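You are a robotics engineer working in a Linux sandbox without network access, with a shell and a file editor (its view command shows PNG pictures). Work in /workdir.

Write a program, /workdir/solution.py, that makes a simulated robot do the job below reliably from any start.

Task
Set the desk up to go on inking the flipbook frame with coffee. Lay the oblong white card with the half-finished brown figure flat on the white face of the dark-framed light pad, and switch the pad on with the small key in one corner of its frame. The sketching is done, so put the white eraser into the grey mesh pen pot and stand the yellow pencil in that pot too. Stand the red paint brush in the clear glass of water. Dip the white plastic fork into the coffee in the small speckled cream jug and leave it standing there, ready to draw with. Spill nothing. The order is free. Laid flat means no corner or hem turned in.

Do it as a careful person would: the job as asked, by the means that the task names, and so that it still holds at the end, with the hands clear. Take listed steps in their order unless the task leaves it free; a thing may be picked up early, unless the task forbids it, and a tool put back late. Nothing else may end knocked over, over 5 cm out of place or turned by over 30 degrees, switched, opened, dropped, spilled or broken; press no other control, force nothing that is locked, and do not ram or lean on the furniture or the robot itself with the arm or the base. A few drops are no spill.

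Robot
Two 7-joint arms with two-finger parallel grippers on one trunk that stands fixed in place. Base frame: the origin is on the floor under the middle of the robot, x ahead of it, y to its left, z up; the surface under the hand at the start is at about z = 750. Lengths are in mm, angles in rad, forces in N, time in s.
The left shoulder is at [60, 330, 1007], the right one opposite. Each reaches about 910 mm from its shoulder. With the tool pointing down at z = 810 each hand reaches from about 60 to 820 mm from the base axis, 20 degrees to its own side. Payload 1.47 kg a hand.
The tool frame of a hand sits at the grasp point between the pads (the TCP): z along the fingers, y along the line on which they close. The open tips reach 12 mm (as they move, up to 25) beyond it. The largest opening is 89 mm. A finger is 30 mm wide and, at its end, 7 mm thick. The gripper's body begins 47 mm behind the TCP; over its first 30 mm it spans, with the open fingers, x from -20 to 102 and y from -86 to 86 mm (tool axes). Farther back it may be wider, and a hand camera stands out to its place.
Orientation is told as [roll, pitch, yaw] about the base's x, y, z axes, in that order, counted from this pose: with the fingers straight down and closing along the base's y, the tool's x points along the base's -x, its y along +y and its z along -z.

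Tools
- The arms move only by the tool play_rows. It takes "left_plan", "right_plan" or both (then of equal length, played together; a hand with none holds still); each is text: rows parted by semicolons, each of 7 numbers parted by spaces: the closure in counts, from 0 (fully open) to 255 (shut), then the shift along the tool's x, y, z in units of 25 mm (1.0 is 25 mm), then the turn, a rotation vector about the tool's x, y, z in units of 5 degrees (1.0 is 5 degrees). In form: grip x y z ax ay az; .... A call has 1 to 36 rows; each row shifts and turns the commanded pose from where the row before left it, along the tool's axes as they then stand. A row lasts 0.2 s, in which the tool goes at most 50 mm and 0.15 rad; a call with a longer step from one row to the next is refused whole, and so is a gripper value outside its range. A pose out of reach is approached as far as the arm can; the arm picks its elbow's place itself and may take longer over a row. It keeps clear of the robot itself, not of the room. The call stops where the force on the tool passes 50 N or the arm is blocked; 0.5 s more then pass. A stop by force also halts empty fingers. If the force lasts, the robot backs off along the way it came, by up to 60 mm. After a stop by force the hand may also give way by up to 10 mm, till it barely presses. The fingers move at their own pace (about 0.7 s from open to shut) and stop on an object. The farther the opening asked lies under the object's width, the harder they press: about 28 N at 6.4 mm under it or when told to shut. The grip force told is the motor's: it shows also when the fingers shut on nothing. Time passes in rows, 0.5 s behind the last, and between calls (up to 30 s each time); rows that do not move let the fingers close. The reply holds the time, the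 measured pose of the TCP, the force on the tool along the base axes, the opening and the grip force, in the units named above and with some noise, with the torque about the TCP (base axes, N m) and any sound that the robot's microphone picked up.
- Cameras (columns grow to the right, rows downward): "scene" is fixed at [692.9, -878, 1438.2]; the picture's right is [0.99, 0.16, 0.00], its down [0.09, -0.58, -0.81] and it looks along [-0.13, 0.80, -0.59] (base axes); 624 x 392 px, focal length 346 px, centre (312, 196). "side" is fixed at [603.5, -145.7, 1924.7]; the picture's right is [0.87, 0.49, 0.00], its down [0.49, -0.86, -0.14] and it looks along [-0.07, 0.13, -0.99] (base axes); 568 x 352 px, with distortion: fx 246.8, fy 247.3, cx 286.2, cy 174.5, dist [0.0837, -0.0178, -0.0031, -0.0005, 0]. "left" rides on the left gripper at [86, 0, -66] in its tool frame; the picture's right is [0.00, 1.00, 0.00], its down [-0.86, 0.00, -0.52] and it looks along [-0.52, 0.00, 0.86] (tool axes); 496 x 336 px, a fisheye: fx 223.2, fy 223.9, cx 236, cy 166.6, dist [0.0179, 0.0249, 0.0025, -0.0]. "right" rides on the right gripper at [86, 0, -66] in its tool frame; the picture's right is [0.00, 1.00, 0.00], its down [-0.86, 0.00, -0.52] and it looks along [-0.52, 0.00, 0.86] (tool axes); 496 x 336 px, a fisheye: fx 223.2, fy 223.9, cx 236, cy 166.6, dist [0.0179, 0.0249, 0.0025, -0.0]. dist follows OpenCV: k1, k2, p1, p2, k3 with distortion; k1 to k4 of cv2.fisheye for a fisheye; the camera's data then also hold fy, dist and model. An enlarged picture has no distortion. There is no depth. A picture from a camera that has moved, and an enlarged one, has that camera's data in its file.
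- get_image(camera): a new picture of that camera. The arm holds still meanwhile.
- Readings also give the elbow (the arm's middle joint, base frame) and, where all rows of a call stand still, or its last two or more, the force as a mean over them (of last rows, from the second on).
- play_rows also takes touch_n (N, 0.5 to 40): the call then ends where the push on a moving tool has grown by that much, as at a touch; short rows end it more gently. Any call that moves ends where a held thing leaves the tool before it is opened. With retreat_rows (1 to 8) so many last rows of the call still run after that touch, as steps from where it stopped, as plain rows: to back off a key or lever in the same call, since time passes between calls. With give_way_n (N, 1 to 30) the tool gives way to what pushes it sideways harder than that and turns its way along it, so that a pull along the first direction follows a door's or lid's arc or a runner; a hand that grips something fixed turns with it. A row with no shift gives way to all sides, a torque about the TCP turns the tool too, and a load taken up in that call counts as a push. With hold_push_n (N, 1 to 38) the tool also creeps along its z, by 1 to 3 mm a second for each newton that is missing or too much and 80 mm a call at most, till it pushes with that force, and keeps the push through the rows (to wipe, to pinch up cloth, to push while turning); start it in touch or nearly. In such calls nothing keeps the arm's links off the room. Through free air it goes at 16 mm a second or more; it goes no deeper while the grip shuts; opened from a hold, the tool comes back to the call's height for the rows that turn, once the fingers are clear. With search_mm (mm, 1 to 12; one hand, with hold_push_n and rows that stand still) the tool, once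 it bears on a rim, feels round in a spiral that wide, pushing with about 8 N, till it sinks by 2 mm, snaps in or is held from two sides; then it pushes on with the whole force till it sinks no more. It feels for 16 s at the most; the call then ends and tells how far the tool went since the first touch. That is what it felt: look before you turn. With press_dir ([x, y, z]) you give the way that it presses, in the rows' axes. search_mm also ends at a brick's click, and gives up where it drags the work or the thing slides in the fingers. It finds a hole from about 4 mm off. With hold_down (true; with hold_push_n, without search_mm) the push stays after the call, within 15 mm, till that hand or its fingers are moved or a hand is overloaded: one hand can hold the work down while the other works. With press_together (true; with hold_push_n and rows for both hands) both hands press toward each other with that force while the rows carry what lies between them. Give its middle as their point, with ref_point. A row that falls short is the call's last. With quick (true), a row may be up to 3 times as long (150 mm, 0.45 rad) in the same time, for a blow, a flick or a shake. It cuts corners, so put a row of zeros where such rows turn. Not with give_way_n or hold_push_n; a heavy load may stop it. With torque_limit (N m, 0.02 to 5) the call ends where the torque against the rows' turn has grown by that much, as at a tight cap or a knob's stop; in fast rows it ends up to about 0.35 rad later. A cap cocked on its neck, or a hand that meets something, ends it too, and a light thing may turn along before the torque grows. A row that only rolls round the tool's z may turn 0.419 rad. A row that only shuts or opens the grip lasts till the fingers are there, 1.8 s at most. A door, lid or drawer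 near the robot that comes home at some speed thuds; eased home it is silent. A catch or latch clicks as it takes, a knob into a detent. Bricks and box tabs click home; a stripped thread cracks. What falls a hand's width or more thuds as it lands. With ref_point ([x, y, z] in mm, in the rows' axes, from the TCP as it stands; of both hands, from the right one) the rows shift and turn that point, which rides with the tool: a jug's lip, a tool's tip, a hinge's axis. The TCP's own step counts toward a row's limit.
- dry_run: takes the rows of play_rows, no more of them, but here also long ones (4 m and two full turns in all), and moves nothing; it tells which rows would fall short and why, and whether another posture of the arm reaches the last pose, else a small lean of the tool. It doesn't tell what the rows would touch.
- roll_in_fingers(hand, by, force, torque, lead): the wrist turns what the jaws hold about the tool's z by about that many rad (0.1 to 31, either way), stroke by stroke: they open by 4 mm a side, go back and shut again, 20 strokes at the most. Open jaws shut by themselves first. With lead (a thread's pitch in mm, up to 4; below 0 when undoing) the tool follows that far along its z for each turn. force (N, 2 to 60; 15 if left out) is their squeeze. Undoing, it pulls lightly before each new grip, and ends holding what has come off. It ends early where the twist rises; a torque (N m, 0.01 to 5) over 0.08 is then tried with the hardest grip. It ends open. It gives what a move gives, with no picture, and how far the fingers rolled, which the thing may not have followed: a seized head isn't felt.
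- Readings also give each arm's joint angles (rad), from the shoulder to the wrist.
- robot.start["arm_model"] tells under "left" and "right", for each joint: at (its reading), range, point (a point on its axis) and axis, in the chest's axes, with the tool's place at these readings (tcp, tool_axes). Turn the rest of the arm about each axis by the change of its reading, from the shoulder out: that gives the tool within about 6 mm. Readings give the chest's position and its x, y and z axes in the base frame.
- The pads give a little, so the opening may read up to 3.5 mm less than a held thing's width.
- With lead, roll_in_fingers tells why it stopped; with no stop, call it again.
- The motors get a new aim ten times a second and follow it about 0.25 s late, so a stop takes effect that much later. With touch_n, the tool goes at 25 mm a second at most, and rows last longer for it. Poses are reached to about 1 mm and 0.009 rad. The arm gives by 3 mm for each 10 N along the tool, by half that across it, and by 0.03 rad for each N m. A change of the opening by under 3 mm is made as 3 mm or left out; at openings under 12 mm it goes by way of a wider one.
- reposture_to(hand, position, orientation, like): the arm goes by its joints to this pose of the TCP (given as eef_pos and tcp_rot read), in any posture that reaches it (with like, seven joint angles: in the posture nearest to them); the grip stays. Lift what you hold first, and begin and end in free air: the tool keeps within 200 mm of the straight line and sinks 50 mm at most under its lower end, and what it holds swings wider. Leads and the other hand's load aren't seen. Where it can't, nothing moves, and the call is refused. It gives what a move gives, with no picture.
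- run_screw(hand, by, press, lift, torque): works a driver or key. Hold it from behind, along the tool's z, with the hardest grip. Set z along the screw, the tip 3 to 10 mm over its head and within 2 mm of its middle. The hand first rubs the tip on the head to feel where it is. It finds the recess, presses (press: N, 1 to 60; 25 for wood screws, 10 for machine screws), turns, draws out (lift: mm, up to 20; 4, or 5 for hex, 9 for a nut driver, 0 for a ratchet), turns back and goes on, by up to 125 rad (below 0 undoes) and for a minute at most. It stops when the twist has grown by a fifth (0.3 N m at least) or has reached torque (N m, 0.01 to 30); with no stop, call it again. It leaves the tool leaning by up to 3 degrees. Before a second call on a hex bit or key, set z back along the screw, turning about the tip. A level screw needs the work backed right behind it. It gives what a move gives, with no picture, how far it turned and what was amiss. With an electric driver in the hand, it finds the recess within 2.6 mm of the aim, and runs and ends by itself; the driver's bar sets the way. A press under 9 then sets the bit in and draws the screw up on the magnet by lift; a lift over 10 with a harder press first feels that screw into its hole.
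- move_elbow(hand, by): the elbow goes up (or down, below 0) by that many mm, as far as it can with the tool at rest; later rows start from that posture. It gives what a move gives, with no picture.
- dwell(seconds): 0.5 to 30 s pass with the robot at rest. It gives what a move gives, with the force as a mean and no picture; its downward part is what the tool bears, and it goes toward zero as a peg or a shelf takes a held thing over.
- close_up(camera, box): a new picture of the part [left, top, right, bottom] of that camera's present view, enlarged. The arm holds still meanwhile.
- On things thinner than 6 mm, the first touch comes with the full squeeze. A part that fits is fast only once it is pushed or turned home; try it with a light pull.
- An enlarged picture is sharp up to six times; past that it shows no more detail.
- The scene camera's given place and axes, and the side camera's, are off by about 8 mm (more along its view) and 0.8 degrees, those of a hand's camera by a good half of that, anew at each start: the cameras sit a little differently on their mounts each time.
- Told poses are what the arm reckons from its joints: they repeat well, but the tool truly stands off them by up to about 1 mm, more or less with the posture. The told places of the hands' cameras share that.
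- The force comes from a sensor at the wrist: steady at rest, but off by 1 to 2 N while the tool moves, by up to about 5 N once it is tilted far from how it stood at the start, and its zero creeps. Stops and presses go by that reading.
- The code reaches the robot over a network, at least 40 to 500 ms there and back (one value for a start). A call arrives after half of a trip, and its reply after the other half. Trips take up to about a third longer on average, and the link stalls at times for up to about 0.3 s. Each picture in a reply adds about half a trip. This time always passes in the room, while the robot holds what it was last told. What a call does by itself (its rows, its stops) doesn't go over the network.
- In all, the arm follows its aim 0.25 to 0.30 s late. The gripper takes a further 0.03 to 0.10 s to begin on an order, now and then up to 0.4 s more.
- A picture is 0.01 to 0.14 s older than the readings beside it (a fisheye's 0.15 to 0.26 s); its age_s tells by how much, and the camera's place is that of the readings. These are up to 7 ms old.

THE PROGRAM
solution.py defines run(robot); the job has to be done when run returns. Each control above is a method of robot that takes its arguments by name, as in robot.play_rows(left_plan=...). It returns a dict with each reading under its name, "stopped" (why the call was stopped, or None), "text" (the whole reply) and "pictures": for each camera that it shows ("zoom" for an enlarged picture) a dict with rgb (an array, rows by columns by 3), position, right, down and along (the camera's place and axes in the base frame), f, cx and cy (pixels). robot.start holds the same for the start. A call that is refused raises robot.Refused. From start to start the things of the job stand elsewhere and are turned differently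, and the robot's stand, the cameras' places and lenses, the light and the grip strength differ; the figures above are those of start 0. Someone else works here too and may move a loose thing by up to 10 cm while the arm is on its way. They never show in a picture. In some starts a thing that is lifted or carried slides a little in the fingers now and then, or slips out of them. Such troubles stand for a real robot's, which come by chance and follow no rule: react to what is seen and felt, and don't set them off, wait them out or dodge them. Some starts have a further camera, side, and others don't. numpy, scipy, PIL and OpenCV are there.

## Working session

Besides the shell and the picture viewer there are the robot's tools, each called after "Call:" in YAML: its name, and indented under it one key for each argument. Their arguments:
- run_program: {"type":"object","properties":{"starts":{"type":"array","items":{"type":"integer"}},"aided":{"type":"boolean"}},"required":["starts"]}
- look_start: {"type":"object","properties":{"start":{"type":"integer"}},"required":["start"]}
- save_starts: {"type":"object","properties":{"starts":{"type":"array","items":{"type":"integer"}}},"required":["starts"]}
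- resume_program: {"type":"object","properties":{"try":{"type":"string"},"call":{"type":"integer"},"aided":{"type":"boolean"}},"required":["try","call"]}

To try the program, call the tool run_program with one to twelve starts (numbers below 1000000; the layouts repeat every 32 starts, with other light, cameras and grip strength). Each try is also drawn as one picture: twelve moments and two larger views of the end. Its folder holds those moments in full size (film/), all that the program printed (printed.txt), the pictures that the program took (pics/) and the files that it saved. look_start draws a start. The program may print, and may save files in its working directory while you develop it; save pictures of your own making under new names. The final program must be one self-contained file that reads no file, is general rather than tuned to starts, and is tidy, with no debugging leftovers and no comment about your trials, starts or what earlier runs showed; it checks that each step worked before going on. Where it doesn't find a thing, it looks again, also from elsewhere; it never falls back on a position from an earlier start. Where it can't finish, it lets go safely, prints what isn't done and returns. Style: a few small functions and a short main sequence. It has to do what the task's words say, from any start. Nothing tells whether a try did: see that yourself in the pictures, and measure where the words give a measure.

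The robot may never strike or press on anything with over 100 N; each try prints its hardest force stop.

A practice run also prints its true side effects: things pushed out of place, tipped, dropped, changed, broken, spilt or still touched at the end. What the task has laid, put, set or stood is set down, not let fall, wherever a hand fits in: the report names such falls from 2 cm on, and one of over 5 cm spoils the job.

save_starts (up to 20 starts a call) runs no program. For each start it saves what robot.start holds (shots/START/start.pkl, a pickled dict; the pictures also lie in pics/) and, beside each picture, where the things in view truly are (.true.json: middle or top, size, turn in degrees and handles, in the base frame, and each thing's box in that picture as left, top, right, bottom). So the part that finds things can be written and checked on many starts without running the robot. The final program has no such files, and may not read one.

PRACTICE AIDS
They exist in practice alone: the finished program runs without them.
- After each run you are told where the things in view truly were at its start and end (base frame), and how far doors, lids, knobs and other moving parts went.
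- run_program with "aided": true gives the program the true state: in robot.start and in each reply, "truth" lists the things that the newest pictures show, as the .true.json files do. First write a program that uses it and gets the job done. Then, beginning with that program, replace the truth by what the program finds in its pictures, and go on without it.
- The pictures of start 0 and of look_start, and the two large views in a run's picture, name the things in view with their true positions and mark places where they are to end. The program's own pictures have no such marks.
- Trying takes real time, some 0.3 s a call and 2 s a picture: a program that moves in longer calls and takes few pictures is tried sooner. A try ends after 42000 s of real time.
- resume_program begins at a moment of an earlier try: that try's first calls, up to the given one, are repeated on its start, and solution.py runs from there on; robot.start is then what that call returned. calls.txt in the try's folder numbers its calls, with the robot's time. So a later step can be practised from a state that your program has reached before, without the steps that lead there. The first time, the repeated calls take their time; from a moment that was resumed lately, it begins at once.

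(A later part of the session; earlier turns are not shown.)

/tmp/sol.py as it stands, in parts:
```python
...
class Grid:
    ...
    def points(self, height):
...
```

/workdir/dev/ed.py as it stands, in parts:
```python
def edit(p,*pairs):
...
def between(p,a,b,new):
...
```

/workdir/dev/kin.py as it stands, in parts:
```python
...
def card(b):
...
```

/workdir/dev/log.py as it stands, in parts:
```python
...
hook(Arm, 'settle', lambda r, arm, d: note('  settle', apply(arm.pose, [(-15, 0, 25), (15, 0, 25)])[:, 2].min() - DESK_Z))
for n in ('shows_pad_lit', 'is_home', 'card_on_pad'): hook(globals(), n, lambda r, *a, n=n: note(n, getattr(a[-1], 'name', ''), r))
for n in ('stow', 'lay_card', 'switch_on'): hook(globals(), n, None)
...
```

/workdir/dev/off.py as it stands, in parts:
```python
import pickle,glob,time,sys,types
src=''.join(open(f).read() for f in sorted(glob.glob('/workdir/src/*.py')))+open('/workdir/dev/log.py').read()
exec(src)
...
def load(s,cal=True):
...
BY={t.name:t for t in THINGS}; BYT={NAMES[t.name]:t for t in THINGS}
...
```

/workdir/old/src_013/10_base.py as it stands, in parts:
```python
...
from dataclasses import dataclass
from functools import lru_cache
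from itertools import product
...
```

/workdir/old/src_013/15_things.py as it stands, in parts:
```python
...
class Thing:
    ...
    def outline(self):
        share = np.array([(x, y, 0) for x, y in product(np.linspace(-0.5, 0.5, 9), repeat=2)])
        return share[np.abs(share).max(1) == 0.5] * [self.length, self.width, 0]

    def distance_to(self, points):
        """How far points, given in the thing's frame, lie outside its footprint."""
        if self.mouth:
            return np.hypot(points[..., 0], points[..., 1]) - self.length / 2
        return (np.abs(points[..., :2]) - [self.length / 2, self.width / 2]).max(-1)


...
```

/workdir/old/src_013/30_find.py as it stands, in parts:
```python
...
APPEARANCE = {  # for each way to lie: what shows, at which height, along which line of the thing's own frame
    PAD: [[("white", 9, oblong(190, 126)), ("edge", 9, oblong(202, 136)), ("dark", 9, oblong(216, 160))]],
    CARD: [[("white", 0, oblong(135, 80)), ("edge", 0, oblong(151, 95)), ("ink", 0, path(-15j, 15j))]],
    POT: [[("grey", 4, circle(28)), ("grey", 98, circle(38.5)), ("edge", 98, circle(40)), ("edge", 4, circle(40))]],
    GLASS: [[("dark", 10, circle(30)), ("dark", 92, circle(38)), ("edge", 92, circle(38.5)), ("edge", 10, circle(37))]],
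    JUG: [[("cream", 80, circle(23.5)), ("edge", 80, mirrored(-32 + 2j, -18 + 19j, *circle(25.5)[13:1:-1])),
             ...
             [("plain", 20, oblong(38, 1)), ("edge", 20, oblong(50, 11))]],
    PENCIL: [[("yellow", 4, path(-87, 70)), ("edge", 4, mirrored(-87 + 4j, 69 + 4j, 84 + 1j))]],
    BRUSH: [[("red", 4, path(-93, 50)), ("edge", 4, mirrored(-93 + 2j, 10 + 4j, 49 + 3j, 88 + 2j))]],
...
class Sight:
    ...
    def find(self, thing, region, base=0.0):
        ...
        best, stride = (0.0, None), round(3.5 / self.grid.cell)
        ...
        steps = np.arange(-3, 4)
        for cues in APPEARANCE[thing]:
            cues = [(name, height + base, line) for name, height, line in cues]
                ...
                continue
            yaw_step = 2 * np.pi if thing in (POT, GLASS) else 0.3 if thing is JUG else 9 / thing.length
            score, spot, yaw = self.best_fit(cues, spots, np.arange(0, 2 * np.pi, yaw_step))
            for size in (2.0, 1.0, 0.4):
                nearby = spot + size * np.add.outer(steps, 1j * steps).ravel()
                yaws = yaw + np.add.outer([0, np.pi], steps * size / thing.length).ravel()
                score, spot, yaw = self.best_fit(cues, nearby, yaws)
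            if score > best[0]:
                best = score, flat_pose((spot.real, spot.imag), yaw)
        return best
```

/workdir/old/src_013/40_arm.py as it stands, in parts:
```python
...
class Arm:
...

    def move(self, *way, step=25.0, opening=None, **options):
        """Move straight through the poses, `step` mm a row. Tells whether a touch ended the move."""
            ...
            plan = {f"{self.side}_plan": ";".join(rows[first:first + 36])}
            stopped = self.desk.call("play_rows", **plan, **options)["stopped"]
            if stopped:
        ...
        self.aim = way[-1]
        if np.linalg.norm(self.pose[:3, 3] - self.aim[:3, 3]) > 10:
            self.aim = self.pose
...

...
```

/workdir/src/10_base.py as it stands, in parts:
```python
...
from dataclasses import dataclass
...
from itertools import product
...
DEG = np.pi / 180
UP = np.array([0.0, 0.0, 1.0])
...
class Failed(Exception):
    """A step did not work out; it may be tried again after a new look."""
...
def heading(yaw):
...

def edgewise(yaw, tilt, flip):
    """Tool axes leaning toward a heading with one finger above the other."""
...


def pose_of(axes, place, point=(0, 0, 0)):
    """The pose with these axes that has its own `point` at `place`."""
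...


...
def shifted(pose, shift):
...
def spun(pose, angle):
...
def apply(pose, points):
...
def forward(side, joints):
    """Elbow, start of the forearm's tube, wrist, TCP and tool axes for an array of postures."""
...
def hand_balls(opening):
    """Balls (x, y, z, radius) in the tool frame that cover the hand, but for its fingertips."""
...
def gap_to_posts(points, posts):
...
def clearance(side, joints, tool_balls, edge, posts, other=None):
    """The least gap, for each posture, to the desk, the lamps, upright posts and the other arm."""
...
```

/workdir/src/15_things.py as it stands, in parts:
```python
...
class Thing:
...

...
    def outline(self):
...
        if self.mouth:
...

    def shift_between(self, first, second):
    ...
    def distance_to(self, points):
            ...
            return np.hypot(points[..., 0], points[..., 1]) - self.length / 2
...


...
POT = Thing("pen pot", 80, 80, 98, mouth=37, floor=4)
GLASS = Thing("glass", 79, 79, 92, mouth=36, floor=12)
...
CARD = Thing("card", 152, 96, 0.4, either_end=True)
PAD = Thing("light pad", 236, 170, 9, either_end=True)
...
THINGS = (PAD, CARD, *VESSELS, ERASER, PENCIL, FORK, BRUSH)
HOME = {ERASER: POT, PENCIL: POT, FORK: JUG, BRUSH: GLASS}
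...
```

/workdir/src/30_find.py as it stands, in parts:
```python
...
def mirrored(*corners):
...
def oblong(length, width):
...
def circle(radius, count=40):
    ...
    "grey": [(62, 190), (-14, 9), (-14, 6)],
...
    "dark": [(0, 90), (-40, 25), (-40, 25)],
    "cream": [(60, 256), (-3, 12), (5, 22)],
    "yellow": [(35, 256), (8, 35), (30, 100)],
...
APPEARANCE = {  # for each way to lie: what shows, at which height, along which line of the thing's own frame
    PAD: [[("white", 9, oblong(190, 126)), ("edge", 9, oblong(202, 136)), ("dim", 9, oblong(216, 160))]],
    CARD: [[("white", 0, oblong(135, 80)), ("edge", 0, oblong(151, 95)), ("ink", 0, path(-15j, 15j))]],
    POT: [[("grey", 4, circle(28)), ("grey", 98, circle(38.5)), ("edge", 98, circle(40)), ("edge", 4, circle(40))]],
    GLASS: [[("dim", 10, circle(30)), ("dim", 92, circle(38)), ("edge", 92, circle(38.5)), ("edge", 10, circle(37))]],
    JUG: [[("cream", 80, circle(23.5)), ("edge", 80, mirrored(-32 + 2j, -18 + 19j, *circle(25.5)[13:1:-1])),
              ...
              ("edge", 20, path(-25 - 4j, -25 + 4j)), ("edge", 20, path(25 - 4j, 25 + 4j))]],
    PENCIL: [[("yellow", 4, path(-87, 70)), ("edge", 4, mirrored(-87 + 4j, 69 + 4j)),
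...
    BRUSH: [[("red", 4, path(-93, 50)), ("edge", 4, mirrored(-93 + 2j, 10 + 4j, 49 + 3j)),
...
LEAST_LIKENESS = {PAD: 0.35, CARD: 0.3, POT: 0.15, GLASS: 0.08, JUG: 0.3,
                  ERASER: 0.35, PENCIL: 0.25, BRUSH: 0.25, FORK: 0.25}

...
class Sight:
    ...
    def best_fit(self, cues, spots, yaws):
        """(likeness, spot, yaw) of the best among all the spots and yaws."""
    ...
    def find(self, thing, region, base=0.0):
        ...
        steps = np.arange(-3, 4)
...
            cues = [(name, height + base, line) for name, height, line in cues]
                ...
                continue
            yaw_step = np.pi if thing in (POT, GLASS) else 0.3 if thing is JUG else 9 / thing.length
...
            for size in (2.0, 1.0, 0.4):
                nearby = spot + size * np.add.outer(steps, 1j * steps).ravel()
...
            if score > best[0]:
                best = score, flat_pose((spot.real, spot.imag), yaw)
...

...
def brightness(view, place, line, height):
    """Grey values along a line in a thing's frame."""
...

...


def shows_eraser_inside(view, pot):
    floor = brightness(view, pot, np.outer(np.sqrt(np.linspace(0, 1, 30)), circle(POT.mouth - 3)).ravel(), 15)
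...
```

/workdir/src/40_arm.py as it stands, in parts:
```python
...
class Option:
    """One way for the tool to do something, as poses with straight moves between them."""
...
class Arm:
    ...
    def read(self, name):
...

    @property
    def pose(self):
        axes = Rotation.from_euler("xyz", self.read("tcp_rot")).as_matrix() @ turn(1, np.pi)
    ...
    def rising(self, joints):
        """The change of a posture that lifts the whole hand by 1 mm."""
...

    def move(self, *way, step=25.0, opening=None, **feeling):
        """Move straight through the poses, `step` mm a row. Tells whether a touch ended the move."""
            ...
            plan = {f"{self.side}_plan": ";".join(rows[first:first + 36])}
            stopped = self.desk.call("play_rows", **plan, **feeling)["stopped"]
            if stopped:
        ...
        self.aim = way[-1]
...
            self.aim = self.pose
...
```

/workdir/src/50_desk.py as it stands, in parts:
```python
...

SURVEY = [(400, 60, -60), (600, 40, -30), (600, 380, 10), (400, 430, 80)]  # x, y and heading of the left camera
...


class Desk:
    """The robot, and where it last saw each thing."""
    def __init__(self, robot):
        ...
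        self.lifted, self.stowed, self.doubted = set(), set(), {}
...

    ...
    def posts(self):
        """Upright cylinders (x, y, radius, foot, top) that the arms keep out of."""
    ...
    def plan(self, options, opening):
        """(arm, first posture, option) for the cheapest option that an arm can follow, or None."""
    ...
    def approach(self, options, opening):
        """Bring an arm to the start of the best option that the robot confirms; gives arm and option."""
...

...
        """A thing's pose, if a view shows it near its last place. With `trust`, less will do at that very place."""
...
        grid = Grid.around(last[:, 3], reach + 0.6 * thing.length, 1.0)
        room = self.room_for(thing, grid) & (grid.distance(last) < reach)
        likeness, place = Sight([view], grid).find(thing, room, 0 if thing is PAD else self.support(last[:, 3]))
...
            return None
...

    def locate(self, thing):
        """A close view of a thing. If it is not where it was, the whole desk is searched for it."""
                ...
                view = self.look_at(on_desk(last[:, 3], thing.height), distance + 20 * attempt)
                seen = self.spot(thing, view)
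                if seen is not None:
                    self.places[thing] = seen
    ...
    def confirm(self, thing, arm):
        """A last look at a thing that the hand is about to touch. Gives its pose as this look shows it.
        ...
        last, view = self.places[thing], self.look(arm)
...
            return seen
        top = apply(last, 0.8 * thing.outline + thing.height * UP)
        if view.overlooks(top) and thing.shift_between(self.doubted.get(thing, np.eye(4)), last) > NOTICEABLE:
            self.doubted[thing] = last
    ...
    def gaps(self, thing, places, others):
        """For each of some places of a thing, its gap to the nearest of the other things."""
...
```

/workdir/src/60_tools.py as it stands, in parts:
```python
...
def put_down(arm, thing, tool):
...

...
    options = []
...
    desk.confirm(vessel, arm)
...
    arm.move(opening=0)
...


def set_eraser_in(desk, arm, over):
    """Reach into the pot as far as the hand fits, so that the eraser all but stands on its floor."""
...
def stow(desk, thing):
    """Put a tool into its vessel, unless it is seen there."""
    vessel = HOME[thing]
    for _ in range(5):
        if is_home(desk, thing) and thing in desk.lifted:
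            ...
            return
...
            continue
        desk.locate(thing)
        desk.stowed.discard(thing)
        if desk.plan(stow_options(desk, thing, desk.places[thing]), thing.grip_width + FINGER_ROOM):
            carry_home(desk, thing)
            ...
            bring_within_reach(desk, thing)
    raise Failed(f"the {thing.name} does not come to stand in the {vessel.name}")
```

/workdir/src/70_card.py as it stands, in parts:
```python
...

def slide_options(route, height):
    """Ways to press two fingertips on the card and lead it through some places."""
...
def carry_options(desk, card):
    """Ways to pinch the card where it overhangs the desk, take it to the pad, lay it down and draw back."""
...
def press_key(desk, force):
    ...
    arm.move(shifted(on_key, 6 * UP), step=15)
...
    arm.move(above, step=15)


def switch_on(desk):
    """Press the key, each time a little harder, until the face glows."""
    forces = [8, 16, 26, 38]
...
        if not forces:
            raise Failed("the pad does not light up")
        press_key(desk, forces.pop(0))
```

```bash
cd /workdir; python - <<'E'
exec(open('/workdir/dev/ed.py').read())
edit('src/40_arm.py',("if np.linalg.norm(self.pose[:3, 3] - self.aim[:3, 3]) > 10:","if not feeling and np.linalg.norm(self.pose[:3, 3] - self.aim[:3, 3]) > 10:"),
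("opening=None, **options)","opening=None, **feeling)"),("**plan, **options)","**plan, **feeling)"))
edit('src/30_find.py',
('''    "dark": [(0, 90), (-40, 25), (-40, 25)],
''','''    "dim": [(0, 140), (-40, 25), (-40, 25)],
    "dark": [(0, 90), (-40, 25), (-40, 25)],
'''),
('''[[("dark", 10, circle(30)), ("dark", 92, circle(38)), ("edge", 92''','''[[("dim", 10, circle(30)), ("dim", 92, circle(38)), ("edge", 92'''),
('''("dark", 9, oblong(216, 160))''','''("dim", 9, oblong(216, 160))'''),
('''("edge", 4, mirrored(-87 + 4j, 69 + 4j, 84 + 1j))]],''','''("edge", 4, mirrored(-87 + 4j, 69 + 4j)),
              ("edge", 4, mirrored(70 + 3.5j, 84 + 1j))]],'''),
('PENCIL: 0.45','PENCIL: 0.25'),
('''            score, spot, yaw = self.best_fit(cues, spots, np.arange(0, 2 * np.pi, yaw_step))
''','''            score, spot, yaw = self.best_fit(cues, spots, way_round + np.arange(0, np.pi, yaw_step))
'''),
('for cues in APPEARANCE[thing]:','for cues, way_round in product(APPEARANCE[thing], (0, np.pi)):'),
('''                yaws = yaw + np.add.outer([0, np.pi], steps * size / thing.length).ravel()
                score, spot, yaw = self.best_fit(cues, nearby, yaws)
''','''                score, spot, yaw = self.best_fit(cues, nearby, yaw + steps * size / thing.length)
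'''),('2 * np.pi if thing in (POT, GLASS)','np.pi if thing in (POT, GLASS)'))
between('src/30_find.py','def glow','def shows_eraser','''def shows_pad_lit(view, pad, clicked):
    """Whether the face outshines the frame. An overexposed picture can't tell, so the key's click decides."""
    face = np.percentile(brightness(view, pad, oblong(190, 126), PAD.height), 40)
    frame = np.percentile(brightness(view, pad, oblong(218, 159), PAD.height), 30)
    return face > (min(4.6 * frame, 248) if clicked else 5.2 * frame)


''')
edit('src/50_desk.py',('self.unlit_glow = np.inf','self.key_clicked = False'),
('def spot(self, thing, view, reach=130):','def spot(self, thing, view, trust=0.0):'),
('''near its last place."""
        last = self.places[thing]
''','''near its last place. With `trust`, less will do at that very place."""
        last, reach = self.places[thing], 130
'''),
('''        if likeness < LEAST_LIKENESS[thing] or thing in HOME and gap_to_posts(apply(place, thing.outline), self.posts()).min() < -20:
            return None
        return spun(place, np.pi * (thing.either_end and place[:, 0] @ last[:, 0] < 0))
''','''        if place is None or thing in HOME and gap_to_posts(apply(place, thing.outline), self.posts()).min() < -20:
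            return None
        place = spun(place, np.pi * (thing.either_end and place[:, 0] @ last[:, 0] < 0))
        unmoved = thing.shift_between(place, last) < NOTICEABLE
        return place if likeness > (1 - trust * unmoved) * LEAST_LIKENESS[thing] else None
'''),
('''        seen = self.spot(thing, view)
        if seen is not None and thing.shift_between(seen, last) < 16:''','''        seen = self.spot(thing, view, trust=0.7)
        if seen is not None and thing.shift_between(seen, last) < NOTICEABLE:'''),
('last) > 16:','last) > NOTICEABLE:'),
('of the left camera\n','of the left camera\nNOTICEABLE = 16.0  # a thing seen this far from its last place has been moved\n'))
between('src/70_card.py','    arm.move(shifted(on_key, -(5',None,'''    arm.move(shifted(on_key, -(5 + force) * UP), step=1.5, touch_n=force)
    desk.key_clicked = "click" in desk.readings["text"]
    arm.move(above, step=15)


def switch_on(desk):
    """Press the key, each time a little harder, until the face glows."""
    forces = [8, 16, 26, 38]
    while not shows_pad_lit(desk.locate(PAD), desk.places[PAD], desk.key_clicked):
        if not forces:
            raise Failed("the pad does not light up")
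        press_key(desk, forces.pop(0))


''')
edit('src/15_things.py',('''        return (np.abs(points[..., :2]) - [self.length / 2, self.width / 2]).max(-1)
''','''        beyond = np.abs(points[..., :2]) - [self.length / 2, self.width / 2]
        return np.linalg.norm(np.maximum(beyond, 0), axis=-1) + np.minimum(beyond.max(-1), 0)
'''),
('''        share = np.array([(x, y, 0) for x, y in product(np.linspace(-0.5, 0.5, 9), repeat=2)])
        return share[np.abs(share).max(1) == 0.5] * [self.length, self.width, 0]
''','''        square = np.array([(x, y, 0) for x, y in product(np.linspace(-1, 1, 9), repeat=2) if 1 in (abs(x), abs(y))])
        if self.mouth:
            return square / np.linalg.norm(square, axis=1, keepdims=True) * self.width / 2
        return square * [self.length / 2, self.width / 2, 0]
'''),('    @property\n','    @cached_property\n'))
edit('src/10_base.py',('import lru_cache','import cached_property, lru_cache'))
edit('src/60_tools.py',('def set_eraser_in','''def lift_off_card(desk, vessel):
    """Take a vessel that stands on the card by its wall and set it down just beside the card."""
    place = desk.places[vessel]
    targets = [shifted(place, step * heading(yaw)) for step, yaw in product(range(10, 46, 5), np.arange(24) * 15 * DEG)]
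    target = targets[np.minimum(desk.gaps(vessel, targets, THINGS), 8).argmax()]
    way = [shifted(place, 70 * UP), place, shifted(place, 8 * UP), shifted(target, 8 * UP), target]
    options = []
    for angle, flip in product(np.array([60, 90, 120, -60, -90, -120]) * DEG, (1, -1)):
        wall = (vessel.mouth + 2) * heading(angle) + (vessel.height + 5) * UP
        options.append(Option(0, list(way @ pose_of(edgewise(angle, 0, flip), wall))))
    arm, option = desk.approach(options, 26)
    _, start, *carry, end = option.way
    desk.confirm(vessel, arm)
    arm.move(shifted(start, 35 * UP), opening=26, step=8)
    if arm.move(start, step=4, touch_n=3):
        raise Failed(f"the fingers met the rim of the {vessel.name}")
    arm.move(opening=0)
    arm.move(*carry, step=3)
    put_down(arm, vessel, end)
    desk.places[vessel] = target


def set_eraser_in'''),
('''        desk.locate(thing)
        desk.stowed.discard(thing)
''','''        if desk.gaps(vessel, [desk.places[vessel]], [CARD])[0] < -1:
            lift_off_card(desk, vessel)
            continue
        desk.locate(thing)
        desk.stowed.discard(thing)
'''),
('''unless it is seen there."""
''','''unless it is seen there."""
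    vessel = HOME[thing]
'''),('stand in the {HOME[thing].name}','stand in the {vessel.name}'))
s=open('src/70_card.py').read(); ew=s[s.index('def edgewise'):s.index('def slide_options')]
edit('src/70_card.py',(ew,'')); edit('src/10_base.py',('def pose_of',ew+'def pose_of'))
edit('dev/log.py',("'glow', ","'shows_pad_lit', "))
E
dev/build.sh log; cat > dev/t_route.py <<'E'
exec(open('/workdir/dev/off.py').read())
def desk_at(run,i):
    D,A=load(run);d=D[i];r=types.SimpleNamespace(start=pickle.load(open('/workdir/shots/0/start.pkl','rb')))
    k=Desk(r);k.places={BY[n]:p for n,p in d['places'].items()};k.stowed={BY[n] for n in d['stowed']};k.edge=d['edge']
    for a,j in zip(k.arms,d['joints']): k.readings[a.side+'_joint angles']=j
    return k
if __name__=='__main__':
    k=desk_at('014_start14',41); print(k.places[CARD][:2,3],[a.joints for a in k.arms])
    arm,j,o=k.plan(carry_options(k,k.places[CARD]),22);print(arm.side,j,[x for x in forward(arm.side,j)[:4]])
    b=np.vstack([hand_balls(89),(0,0,15,20)]);ar=b,k.edge,k.posts(),arm.other
    print(clearance(arm.side,j+np.arange(0,201,20)[:,None]*arm.rising(j),*ar),arm.rising(j)*100)
    print(clearance(arm.side,arm.joints+np.arange(0,201,20)[:,None]*arm.rising(arm.joints),*ar))
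    print(clearance(arm.side,np.linspace(arm.joints,j,20),*ar)); print(np.array(k.posts()))
    print(clearance(arm.side,np.linspace(arm.joints,j,20),*ar[:3]))
E
python dev/t_route.py
```

```text
1429 solution.py
[196.8 104.8] [array([ 0.3, -0.8,  0.4,  2.8, -2.6, -0.9,  2.4]), array([-0.6, -0.6,  0. ,  2.2,  0. ,  1.3,  1.4])]
left [-0.   0.7  2.   2.9 -1.2  1.7  1.3] [array([ 229. ,  287.3, 1248.3]), array([ 182.9,  205.8, 1250.7]), array([ -18.6,  127.2, 1057.6]), array([127.1, 105.2, 845.5])]
[15.1 13.1 13.5 16.7 23.2 32.9 45.9 57.3 42.  27.  19. ] [-0.3  0.3  0.5 -0.1  0.2  0.4  0. ]
[32.9 36.2 39.3 39.1 34.4 33.5 31.1 36.7 48.5 45.  33.3]
[ 32.9  42.7  45.6  52.1  52.   46.2  30.8  17.4   6.4  -2.5 -10.7 -16.  -18.1 -17.  -12.6  -5.    5.8   8.   10.   15.1]
[[ 355.2  336.4   44.     0.   848. ]
 [ 469.8 -454.2   18.     0.   842. ]
 [ 355.2  336.4   78.8  863.   911. ]
 [ 799.2  548.8  110.     0.  1500. ]
 [ 446.4 -452.6   43.5    0.   842. ]
 [ 804.2 -711.2  135.     0.  1160. ]
 [ 626.2 -254.5   18.     0.   830. ]
 [ 446.4 -452.6   83.2  857.   920.2]
 [ 331.2  336.4   18.     0.   848. ]
 [ 582.4 -250.8   68.4  845.   889.8]
 [ 355.2  336.4   22.5  863.   796. ]
 [ 582.4 -250.8   34.     0.   830. ]]
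[ 32.9  42.7  45.6  52.1  52.   46.2  30.8  17.4   6.4  -2.5 -10.7 -16.  -18.1 -17.  -12.6  -5.    5.8   8.   10.   15.1]
```

```bash
cd /workdir && ls && wc -l src/* && cat dev/build.sh && cat src/10_base.py
```

```text
data
dev
old
pics
runs
shots
solution.py
src
start0
view
  238 src/10_base.py
   50 src/15_things.py
  124 src/20_view.py
  173 src/30_find.py
  173 src/40_arm.py
  179 src/50_desk.py
  242 src/60_tools.py
  150 src/70_card.py
   41 src/90_main.py
 1370 total
#!/bin/bash
cd /workdir
case $1 in
 log) cat src/*.py dev/log.py > solution.py;;
 final) cat src/*.py > solution.py;;
esac
python -c "import solution" && wc -l solution.py; rm -rf __pycache__
"""Set the desk up for inking: card on the lit pad, tools into their pots.

Lengths are in mm and angles in rad; poses are 4 x 4 matrices in the base frame.
"""
from contextlib import suppress
from dataclasses import dataclass
from functools import cached_property, lru_cache
from itertools import product

import cv2
import numpy as np
from scipy import ndimage
from scipy.optimize import least_squares
from scipy.spatial.distance import cdist
from scipy.spatial.transform import Rotation

DEG = np.pi / 180
UP = np.array([0.0, 0.0, 1.0])
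DESK_Z = 750.0


class Failed(Exception):
    """A step did not work out; it may be tried again after a new look."""


class NotFound(Failed):
    """A thing was looked for all over the desk, in vain."""


# ---------------------------------------------------------------- geometry

def heading(yaw):
    return np.array([np.cos(yaw), np.sin(yaw), 0.0])


def bearing(vector):
    return np.arctan2(vector[1], vector[0])


def wrap(angle):
    return (angle + np.pi) % (2 * np.pi) - np.pi


def on_desk(xy, height=0.0):
    return np.array([xy[0], xy[1], DESK_Z + height])


def turn(axis, angle):
    """Rotation matrices about the coordinate axis 0, 1 or 2."""
    angle = np.asarray(angle, float)
    j, k = (axis + 1) % 3, (axis + 2) % 3
    matrix = np.zeros(angle.shape + (3, 3))
    matrix[..., axis, axis] = 1
    matrix[..., j, j] = matrix[..., k, k] = np.cos(angle)
    matrix[..., k, j], matrix[..., j, k] = np.sin(angle), -np.sin(angle)
    return matrix


def axes_from(z, x):
    """Right-handed axes with the given z, and x as near to the given one as may be."""
    z = z / np.linalg.norm(z)
    y = np.cross(z, x)
    y /= np.linalg.norm(y)
    return np.stack([np.cross(y, z), y, z], axis=1)


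def leaning(yaw, tilt):
    """Tool axes with the fingers tilted from straight down toward a heading, x on that side."""
    ahead = heading(yaw)
    return axes_from(ahead * np.sin(tilt) - UP * np.cos(tilt), ahead * np.cos(tilt) + UP * np.sin(tilt))


def edgewise(yaw, tilt, flip):
    """Tool axes leaning toward a heading with one finger above the other."""
    return leaning(yaw, tilt) @ turn(2, flip * np.pi / 2)


def pose_of(axes, place, point=(0, 0, 0)):
    """The pose with these axes that has its own `point` at `place`."""
    pose = np.eye(4)
    pose[:3, :3] = axes
    pose[:3, 3] = place - axes @ point
    return pose


def flat_pose(place, yaw):
    return pose_of(turn(2, yaw), on_desk(place))


def shifted(pose, shift):
    return pose_of(pose[:3, :3], pose[:3, 3] + shift)


def spun(pose, angle):
    return pose_of(pose[:3, :3] @ turn(2, angle), pose[:3, 3])


def apply(pose, points):
    return np.asarray(points) @ pose[:3, :3].T + pose[:3, 3]


def steps_between(start, end, step, angle_step=0.12):
    """Evenly spaced poses that lead from start (left out) to end."""
    shift = end[:3, 3] - start[:3, 3]
    spin = Rotation.from_matrix(start[:3, :3].T @ end[:3, :3]).as_rotvec()
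    count = int(max(np.linalg.norm(shift) / step, np.linalg.norm(spin) / angle_step)) + 1
    return [pose_of(start[:3, :3] @ Rotation.from_rotvec(spin * s).as_matrix(), start[:3, 3] + shift * s)
            for s in np.arange(1, count + 1) / count]


def filled_in(way, step, angle_step=0.12):
    return list(way[:1]) + [pose for a, b in zip(way, way[1:]) for pose in steps_between(a, b, step, angle_step)]


# ---------------------------------------------------------------- arm model

SHOULDER = {"left": np.array([60.0, 330.0, 1007.0]), "right": np.array([60.0, -330.0, 1007.0])}
JOINT_SIGN = {"left": np.array([-1, 1, -1, 1, -1, 1, -1]), "right": np.ones(7)}
JOINT_LOW = np.array([-3.054, -2.024, -3.054, -0.052, -3.054, -1.658, -3.054])
JOINT_HIGH = np.array([3.054, 2.059, 3.054, 3.159, 3.054, 3.106, 3.054])
UPPER_ARM = np.array([52.5, 0.0, 293.0])
FOREARM = np.array([-77.5, 0.0, 342.5])
WRIST_TO_TCP = np.array([-76.0, 0.0, 246.8])
ELBOW_STRAIGHT = 0.39984
FULL_OPENING = 89.0
FINGER_REACH = 25.0
FINGER_HALF_WIDTH = 15.0
SPREAD_OPENING, SPREAD_REACH = 61.0, 21.5
CAMERA_IN_TOOL = pose_of(axes_from(np.array([-0.517, 0, 0.856]), [0, 1, 0]), np.array([86.0, 0, -66.0]))
ROBOT_FRONT = 170.0
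ROBOT_POSTS = ((60, 330, 70, 0, 1070), (60, -330, 70, 0, 1070), (-100, 0, 45, 0, 2000))  # x, y, radius, foot, top
HEADROOM = ([300, 320, 530, 560], [1520, 1330, 1330, 1220])  # the height under the lamps, by depth into the desk


def outward(point):
    """The level direction from the nearer shoulder to a point."""
    return heading(bearing(point - SHOULDER["left" if point[1] > 0 else "right"]))


def forward(side, joints):
    """Elbow, start of the forearm's tube, wrist, TCP and tool axes for an array of postures."""
    q = np.moveaxis(joints * JOINT_SIGN[side], -1, 0)
    upper = turn(2, q[0]) @ turn(1, q[1]) @ turn(2, q[2])
    fore = upper @ turn(1, q[3])
    hand = fore @ turn(2, q[4]) @ turn(1, q[5])
    elbow = SHOULDER[side] + upper @ UPPER_ARM
    wrist = elbow + fore @ FOREARM
    return elbow, wrist - 290 * fore[..., 2], wrist, wrist + hand @ WRIST_TO_TCP, hand @ turn(2, q[6] + np.pi)


def inverse(side, pose):
    """The postures that reach a pose, solved in closed form for a sweep of the last joint."""
    q7 = np.linspace(-2.95, 2.95, 200)
    hand = pose[:3, :3] @ turn(2, -q7 - np.pi)
    span = pose[:3, 3] - hand @ WRIST_TO_TCP - SHOULDER[side]
    a, b = np.linalg.norm(UPPER_ARM), np.linalg.norm(FOREARM)
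    if np.linalg.norm(span, axis=1).min() > a + b:
        return np.zeros((0, 7))
    found = []
    with np.errstate(invalid="ignore"):
        q4 = ELBOW_STRAIGHT + np.arccos(((span ** 2).sum(1) - a * a - b * b) / (2 * a * b))
        along_fore = (turn(1, -q4) @ UPPER_ARM + FOREARM)[:, 2]
        x, y, z = np.einsum("nji,nj->in", hand, span)
        for wrist_flip, flip in product((1, -1), repeat=2):
            q6 = wrist_flip * np.arccos(along_fore / np.hypot(x, z)) - np.arctan2(x, z)
            q5 = np.pi - np.arctan2(y, x * np.cos(q6) + z * np.sin(q6))
            upper = hand @ turn(1, -q6) @ turn(2, -q5) @ turn(1, -q4)
            q1 = np.arctan2(flip * upper[:, 1, 2], flip * upper[:, 0, 2])
            q3 = np.arctan2(flip * upper[:, 2, 1], -flip * upper[:, 2, 0])
            found.append(np.stack([q1, flip * np.arccos(upper[:, 2, 2]), q3, q4, wrap(q5), wrap(q6), q7], 1))
    joints = np.concatenate(found) * JOINT_SIGN[side]
    inside = ((joints > JOINT_LOW + 0.1) & (joints < JOINT_HIGH - 0.1)).all(1)
    return joints[inside & (joints[:, 3] > ELBOW_STRAIGHT + 0.3)]


def strain(side, joints):
    """How awkward postures are: near a joint's end, stretched out, twisted, or low at elbow or wrist."""
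    margin = np.minimum(joints - JOINT_LOW, JOINT_HIGH - joints)
    elbow, _, wrist = (point - SHOULDER[side] for point in forward(side, joints)[:3])
    sideways = np.cross(UP, wrist)
    swivel = np.arctan2((elbow * sideways).sum(1) * np.linalg.norm(wrist, axis=1),
                        (elbow * np.cross(wrist, sideways)).sum(1))
    return (3 * np.maximum(0.35 - margin, 0).sum(1) + 3 * np.maximum(ELBOW_STRAIGHT + 0.6 - joints[:, 3], 0)
            + swivel ** 2 + np.maximum(np.abs(joints[:, 2]) - 1.5, 0) + np.maximum(-50 - wrist[:, 2], 0) / 50)


def hand_balls(opening):
    """Balls (x, y, z, radius) in the tool frame that cover the hand, but for its fingertips."""
    finger, link = opening / 2 + 5, 40 + 0.42 * opening
    pairs = [(0, finger, 0, 14), (0, finger, -22, 14), (0, link, -48, 13), (0, 26, -75, 30), (0, 20, -120, 38)]
    single = [(-36, 0, -78, 18), (-36, 0, -105, 18), (88, 0, -70, 24), (58, 0, -98, 16),
              (0, 0, -160, 48), (0, 0, -205, 48), (0, 0, -247, 52)]
    return np.array(pairs + [(x, -y, z, r) for x, y, z, r in pairs] + single, float)


def arm_balls(side, joints, tool_balls):
    """Centres (posture, ball, xyz) and radii of balls that cover the arm and the given tool balls."""
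    elbow, tube, wrist, tcp, axes = forward(side, joints)
    links = [(elbow + SHOULDER[side]) / 2, elbow] + [tube + s * (wrist - tube) for s in np.linspace(0, 1, 5)]
    tool = tcp[:, None] + tool_balls[:, :3] @ axes.transpose(0, 2, 1)
    return (np.concatenate([np.stack(links, 1), tool], 1),
            np.concatenate([[75, 80, 62, 62, 70, 82, 88], tool_balls[:, 3]]))


def gap_to_posts(points, posts):
    x, y, z = np.moveaxis(points, -1, 0)
    gap = np.inf
    for post_x, post_y, radius, foot, top in posts:
        beside, above = np.hypot(x - post_x, y - post_y) - radius, np.maximum(z - top, foot - z)
        gap = np.minimum(gap, np.hypot(np.maximum(beside, 0), np.maximum(above, 0))
                         + np.minimum(np.maximum(beside, above), 0))
    return gap


def clearance(side, joints, tool_balls, edge, posts, other=None):
    """The least gap, for each posture, to the desk, the lamps, upright posts and the other arm."""
    centres, radii = arm_balls(side, joints, tool_balls)
    x, _, z = np.moveaxis(centres, -1, 0)
    gap = np.minimum(z - DESK_Z + 12, np.interp(x + radii - edge, *HEADROOM) - z + 20)
    gap = np.minimum(gap, gap_to_posts(centres, ROBOT_POSTS + posts))
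    gap[:, 0] = np.inf  # the upper arm joins its own post
    if other:
        others, sizes = arm_balls(other.side, other.joints[None], hand_balls(FULL_OPENING))
        apart = cdist(centres.reshape(-1, 3), others[0]) - sizes
        gap = np.minimum(gap, apart.min(1).reshape(gap.shape))
    return (gap - radii).min(1)


@lru_cache(maxsize=2000)
def free_postures(side, pose_numbers, opening, edge, posts):
    """The postures that reach a pose and touch nothing, and what each costs."""
    joints = inverse(side, np.reshape(pose_numbers, (4, 4)))
    cost = strain(side, joints)
    joints, cost = joints[cost < 4], cost[cost < 4]
    room = clearance(side, joints, hand_balls(opening), edge, posts)
    return joints[room > 5], (cost + np.maximum(22 - room, 0) / 10)[room > 5]
```

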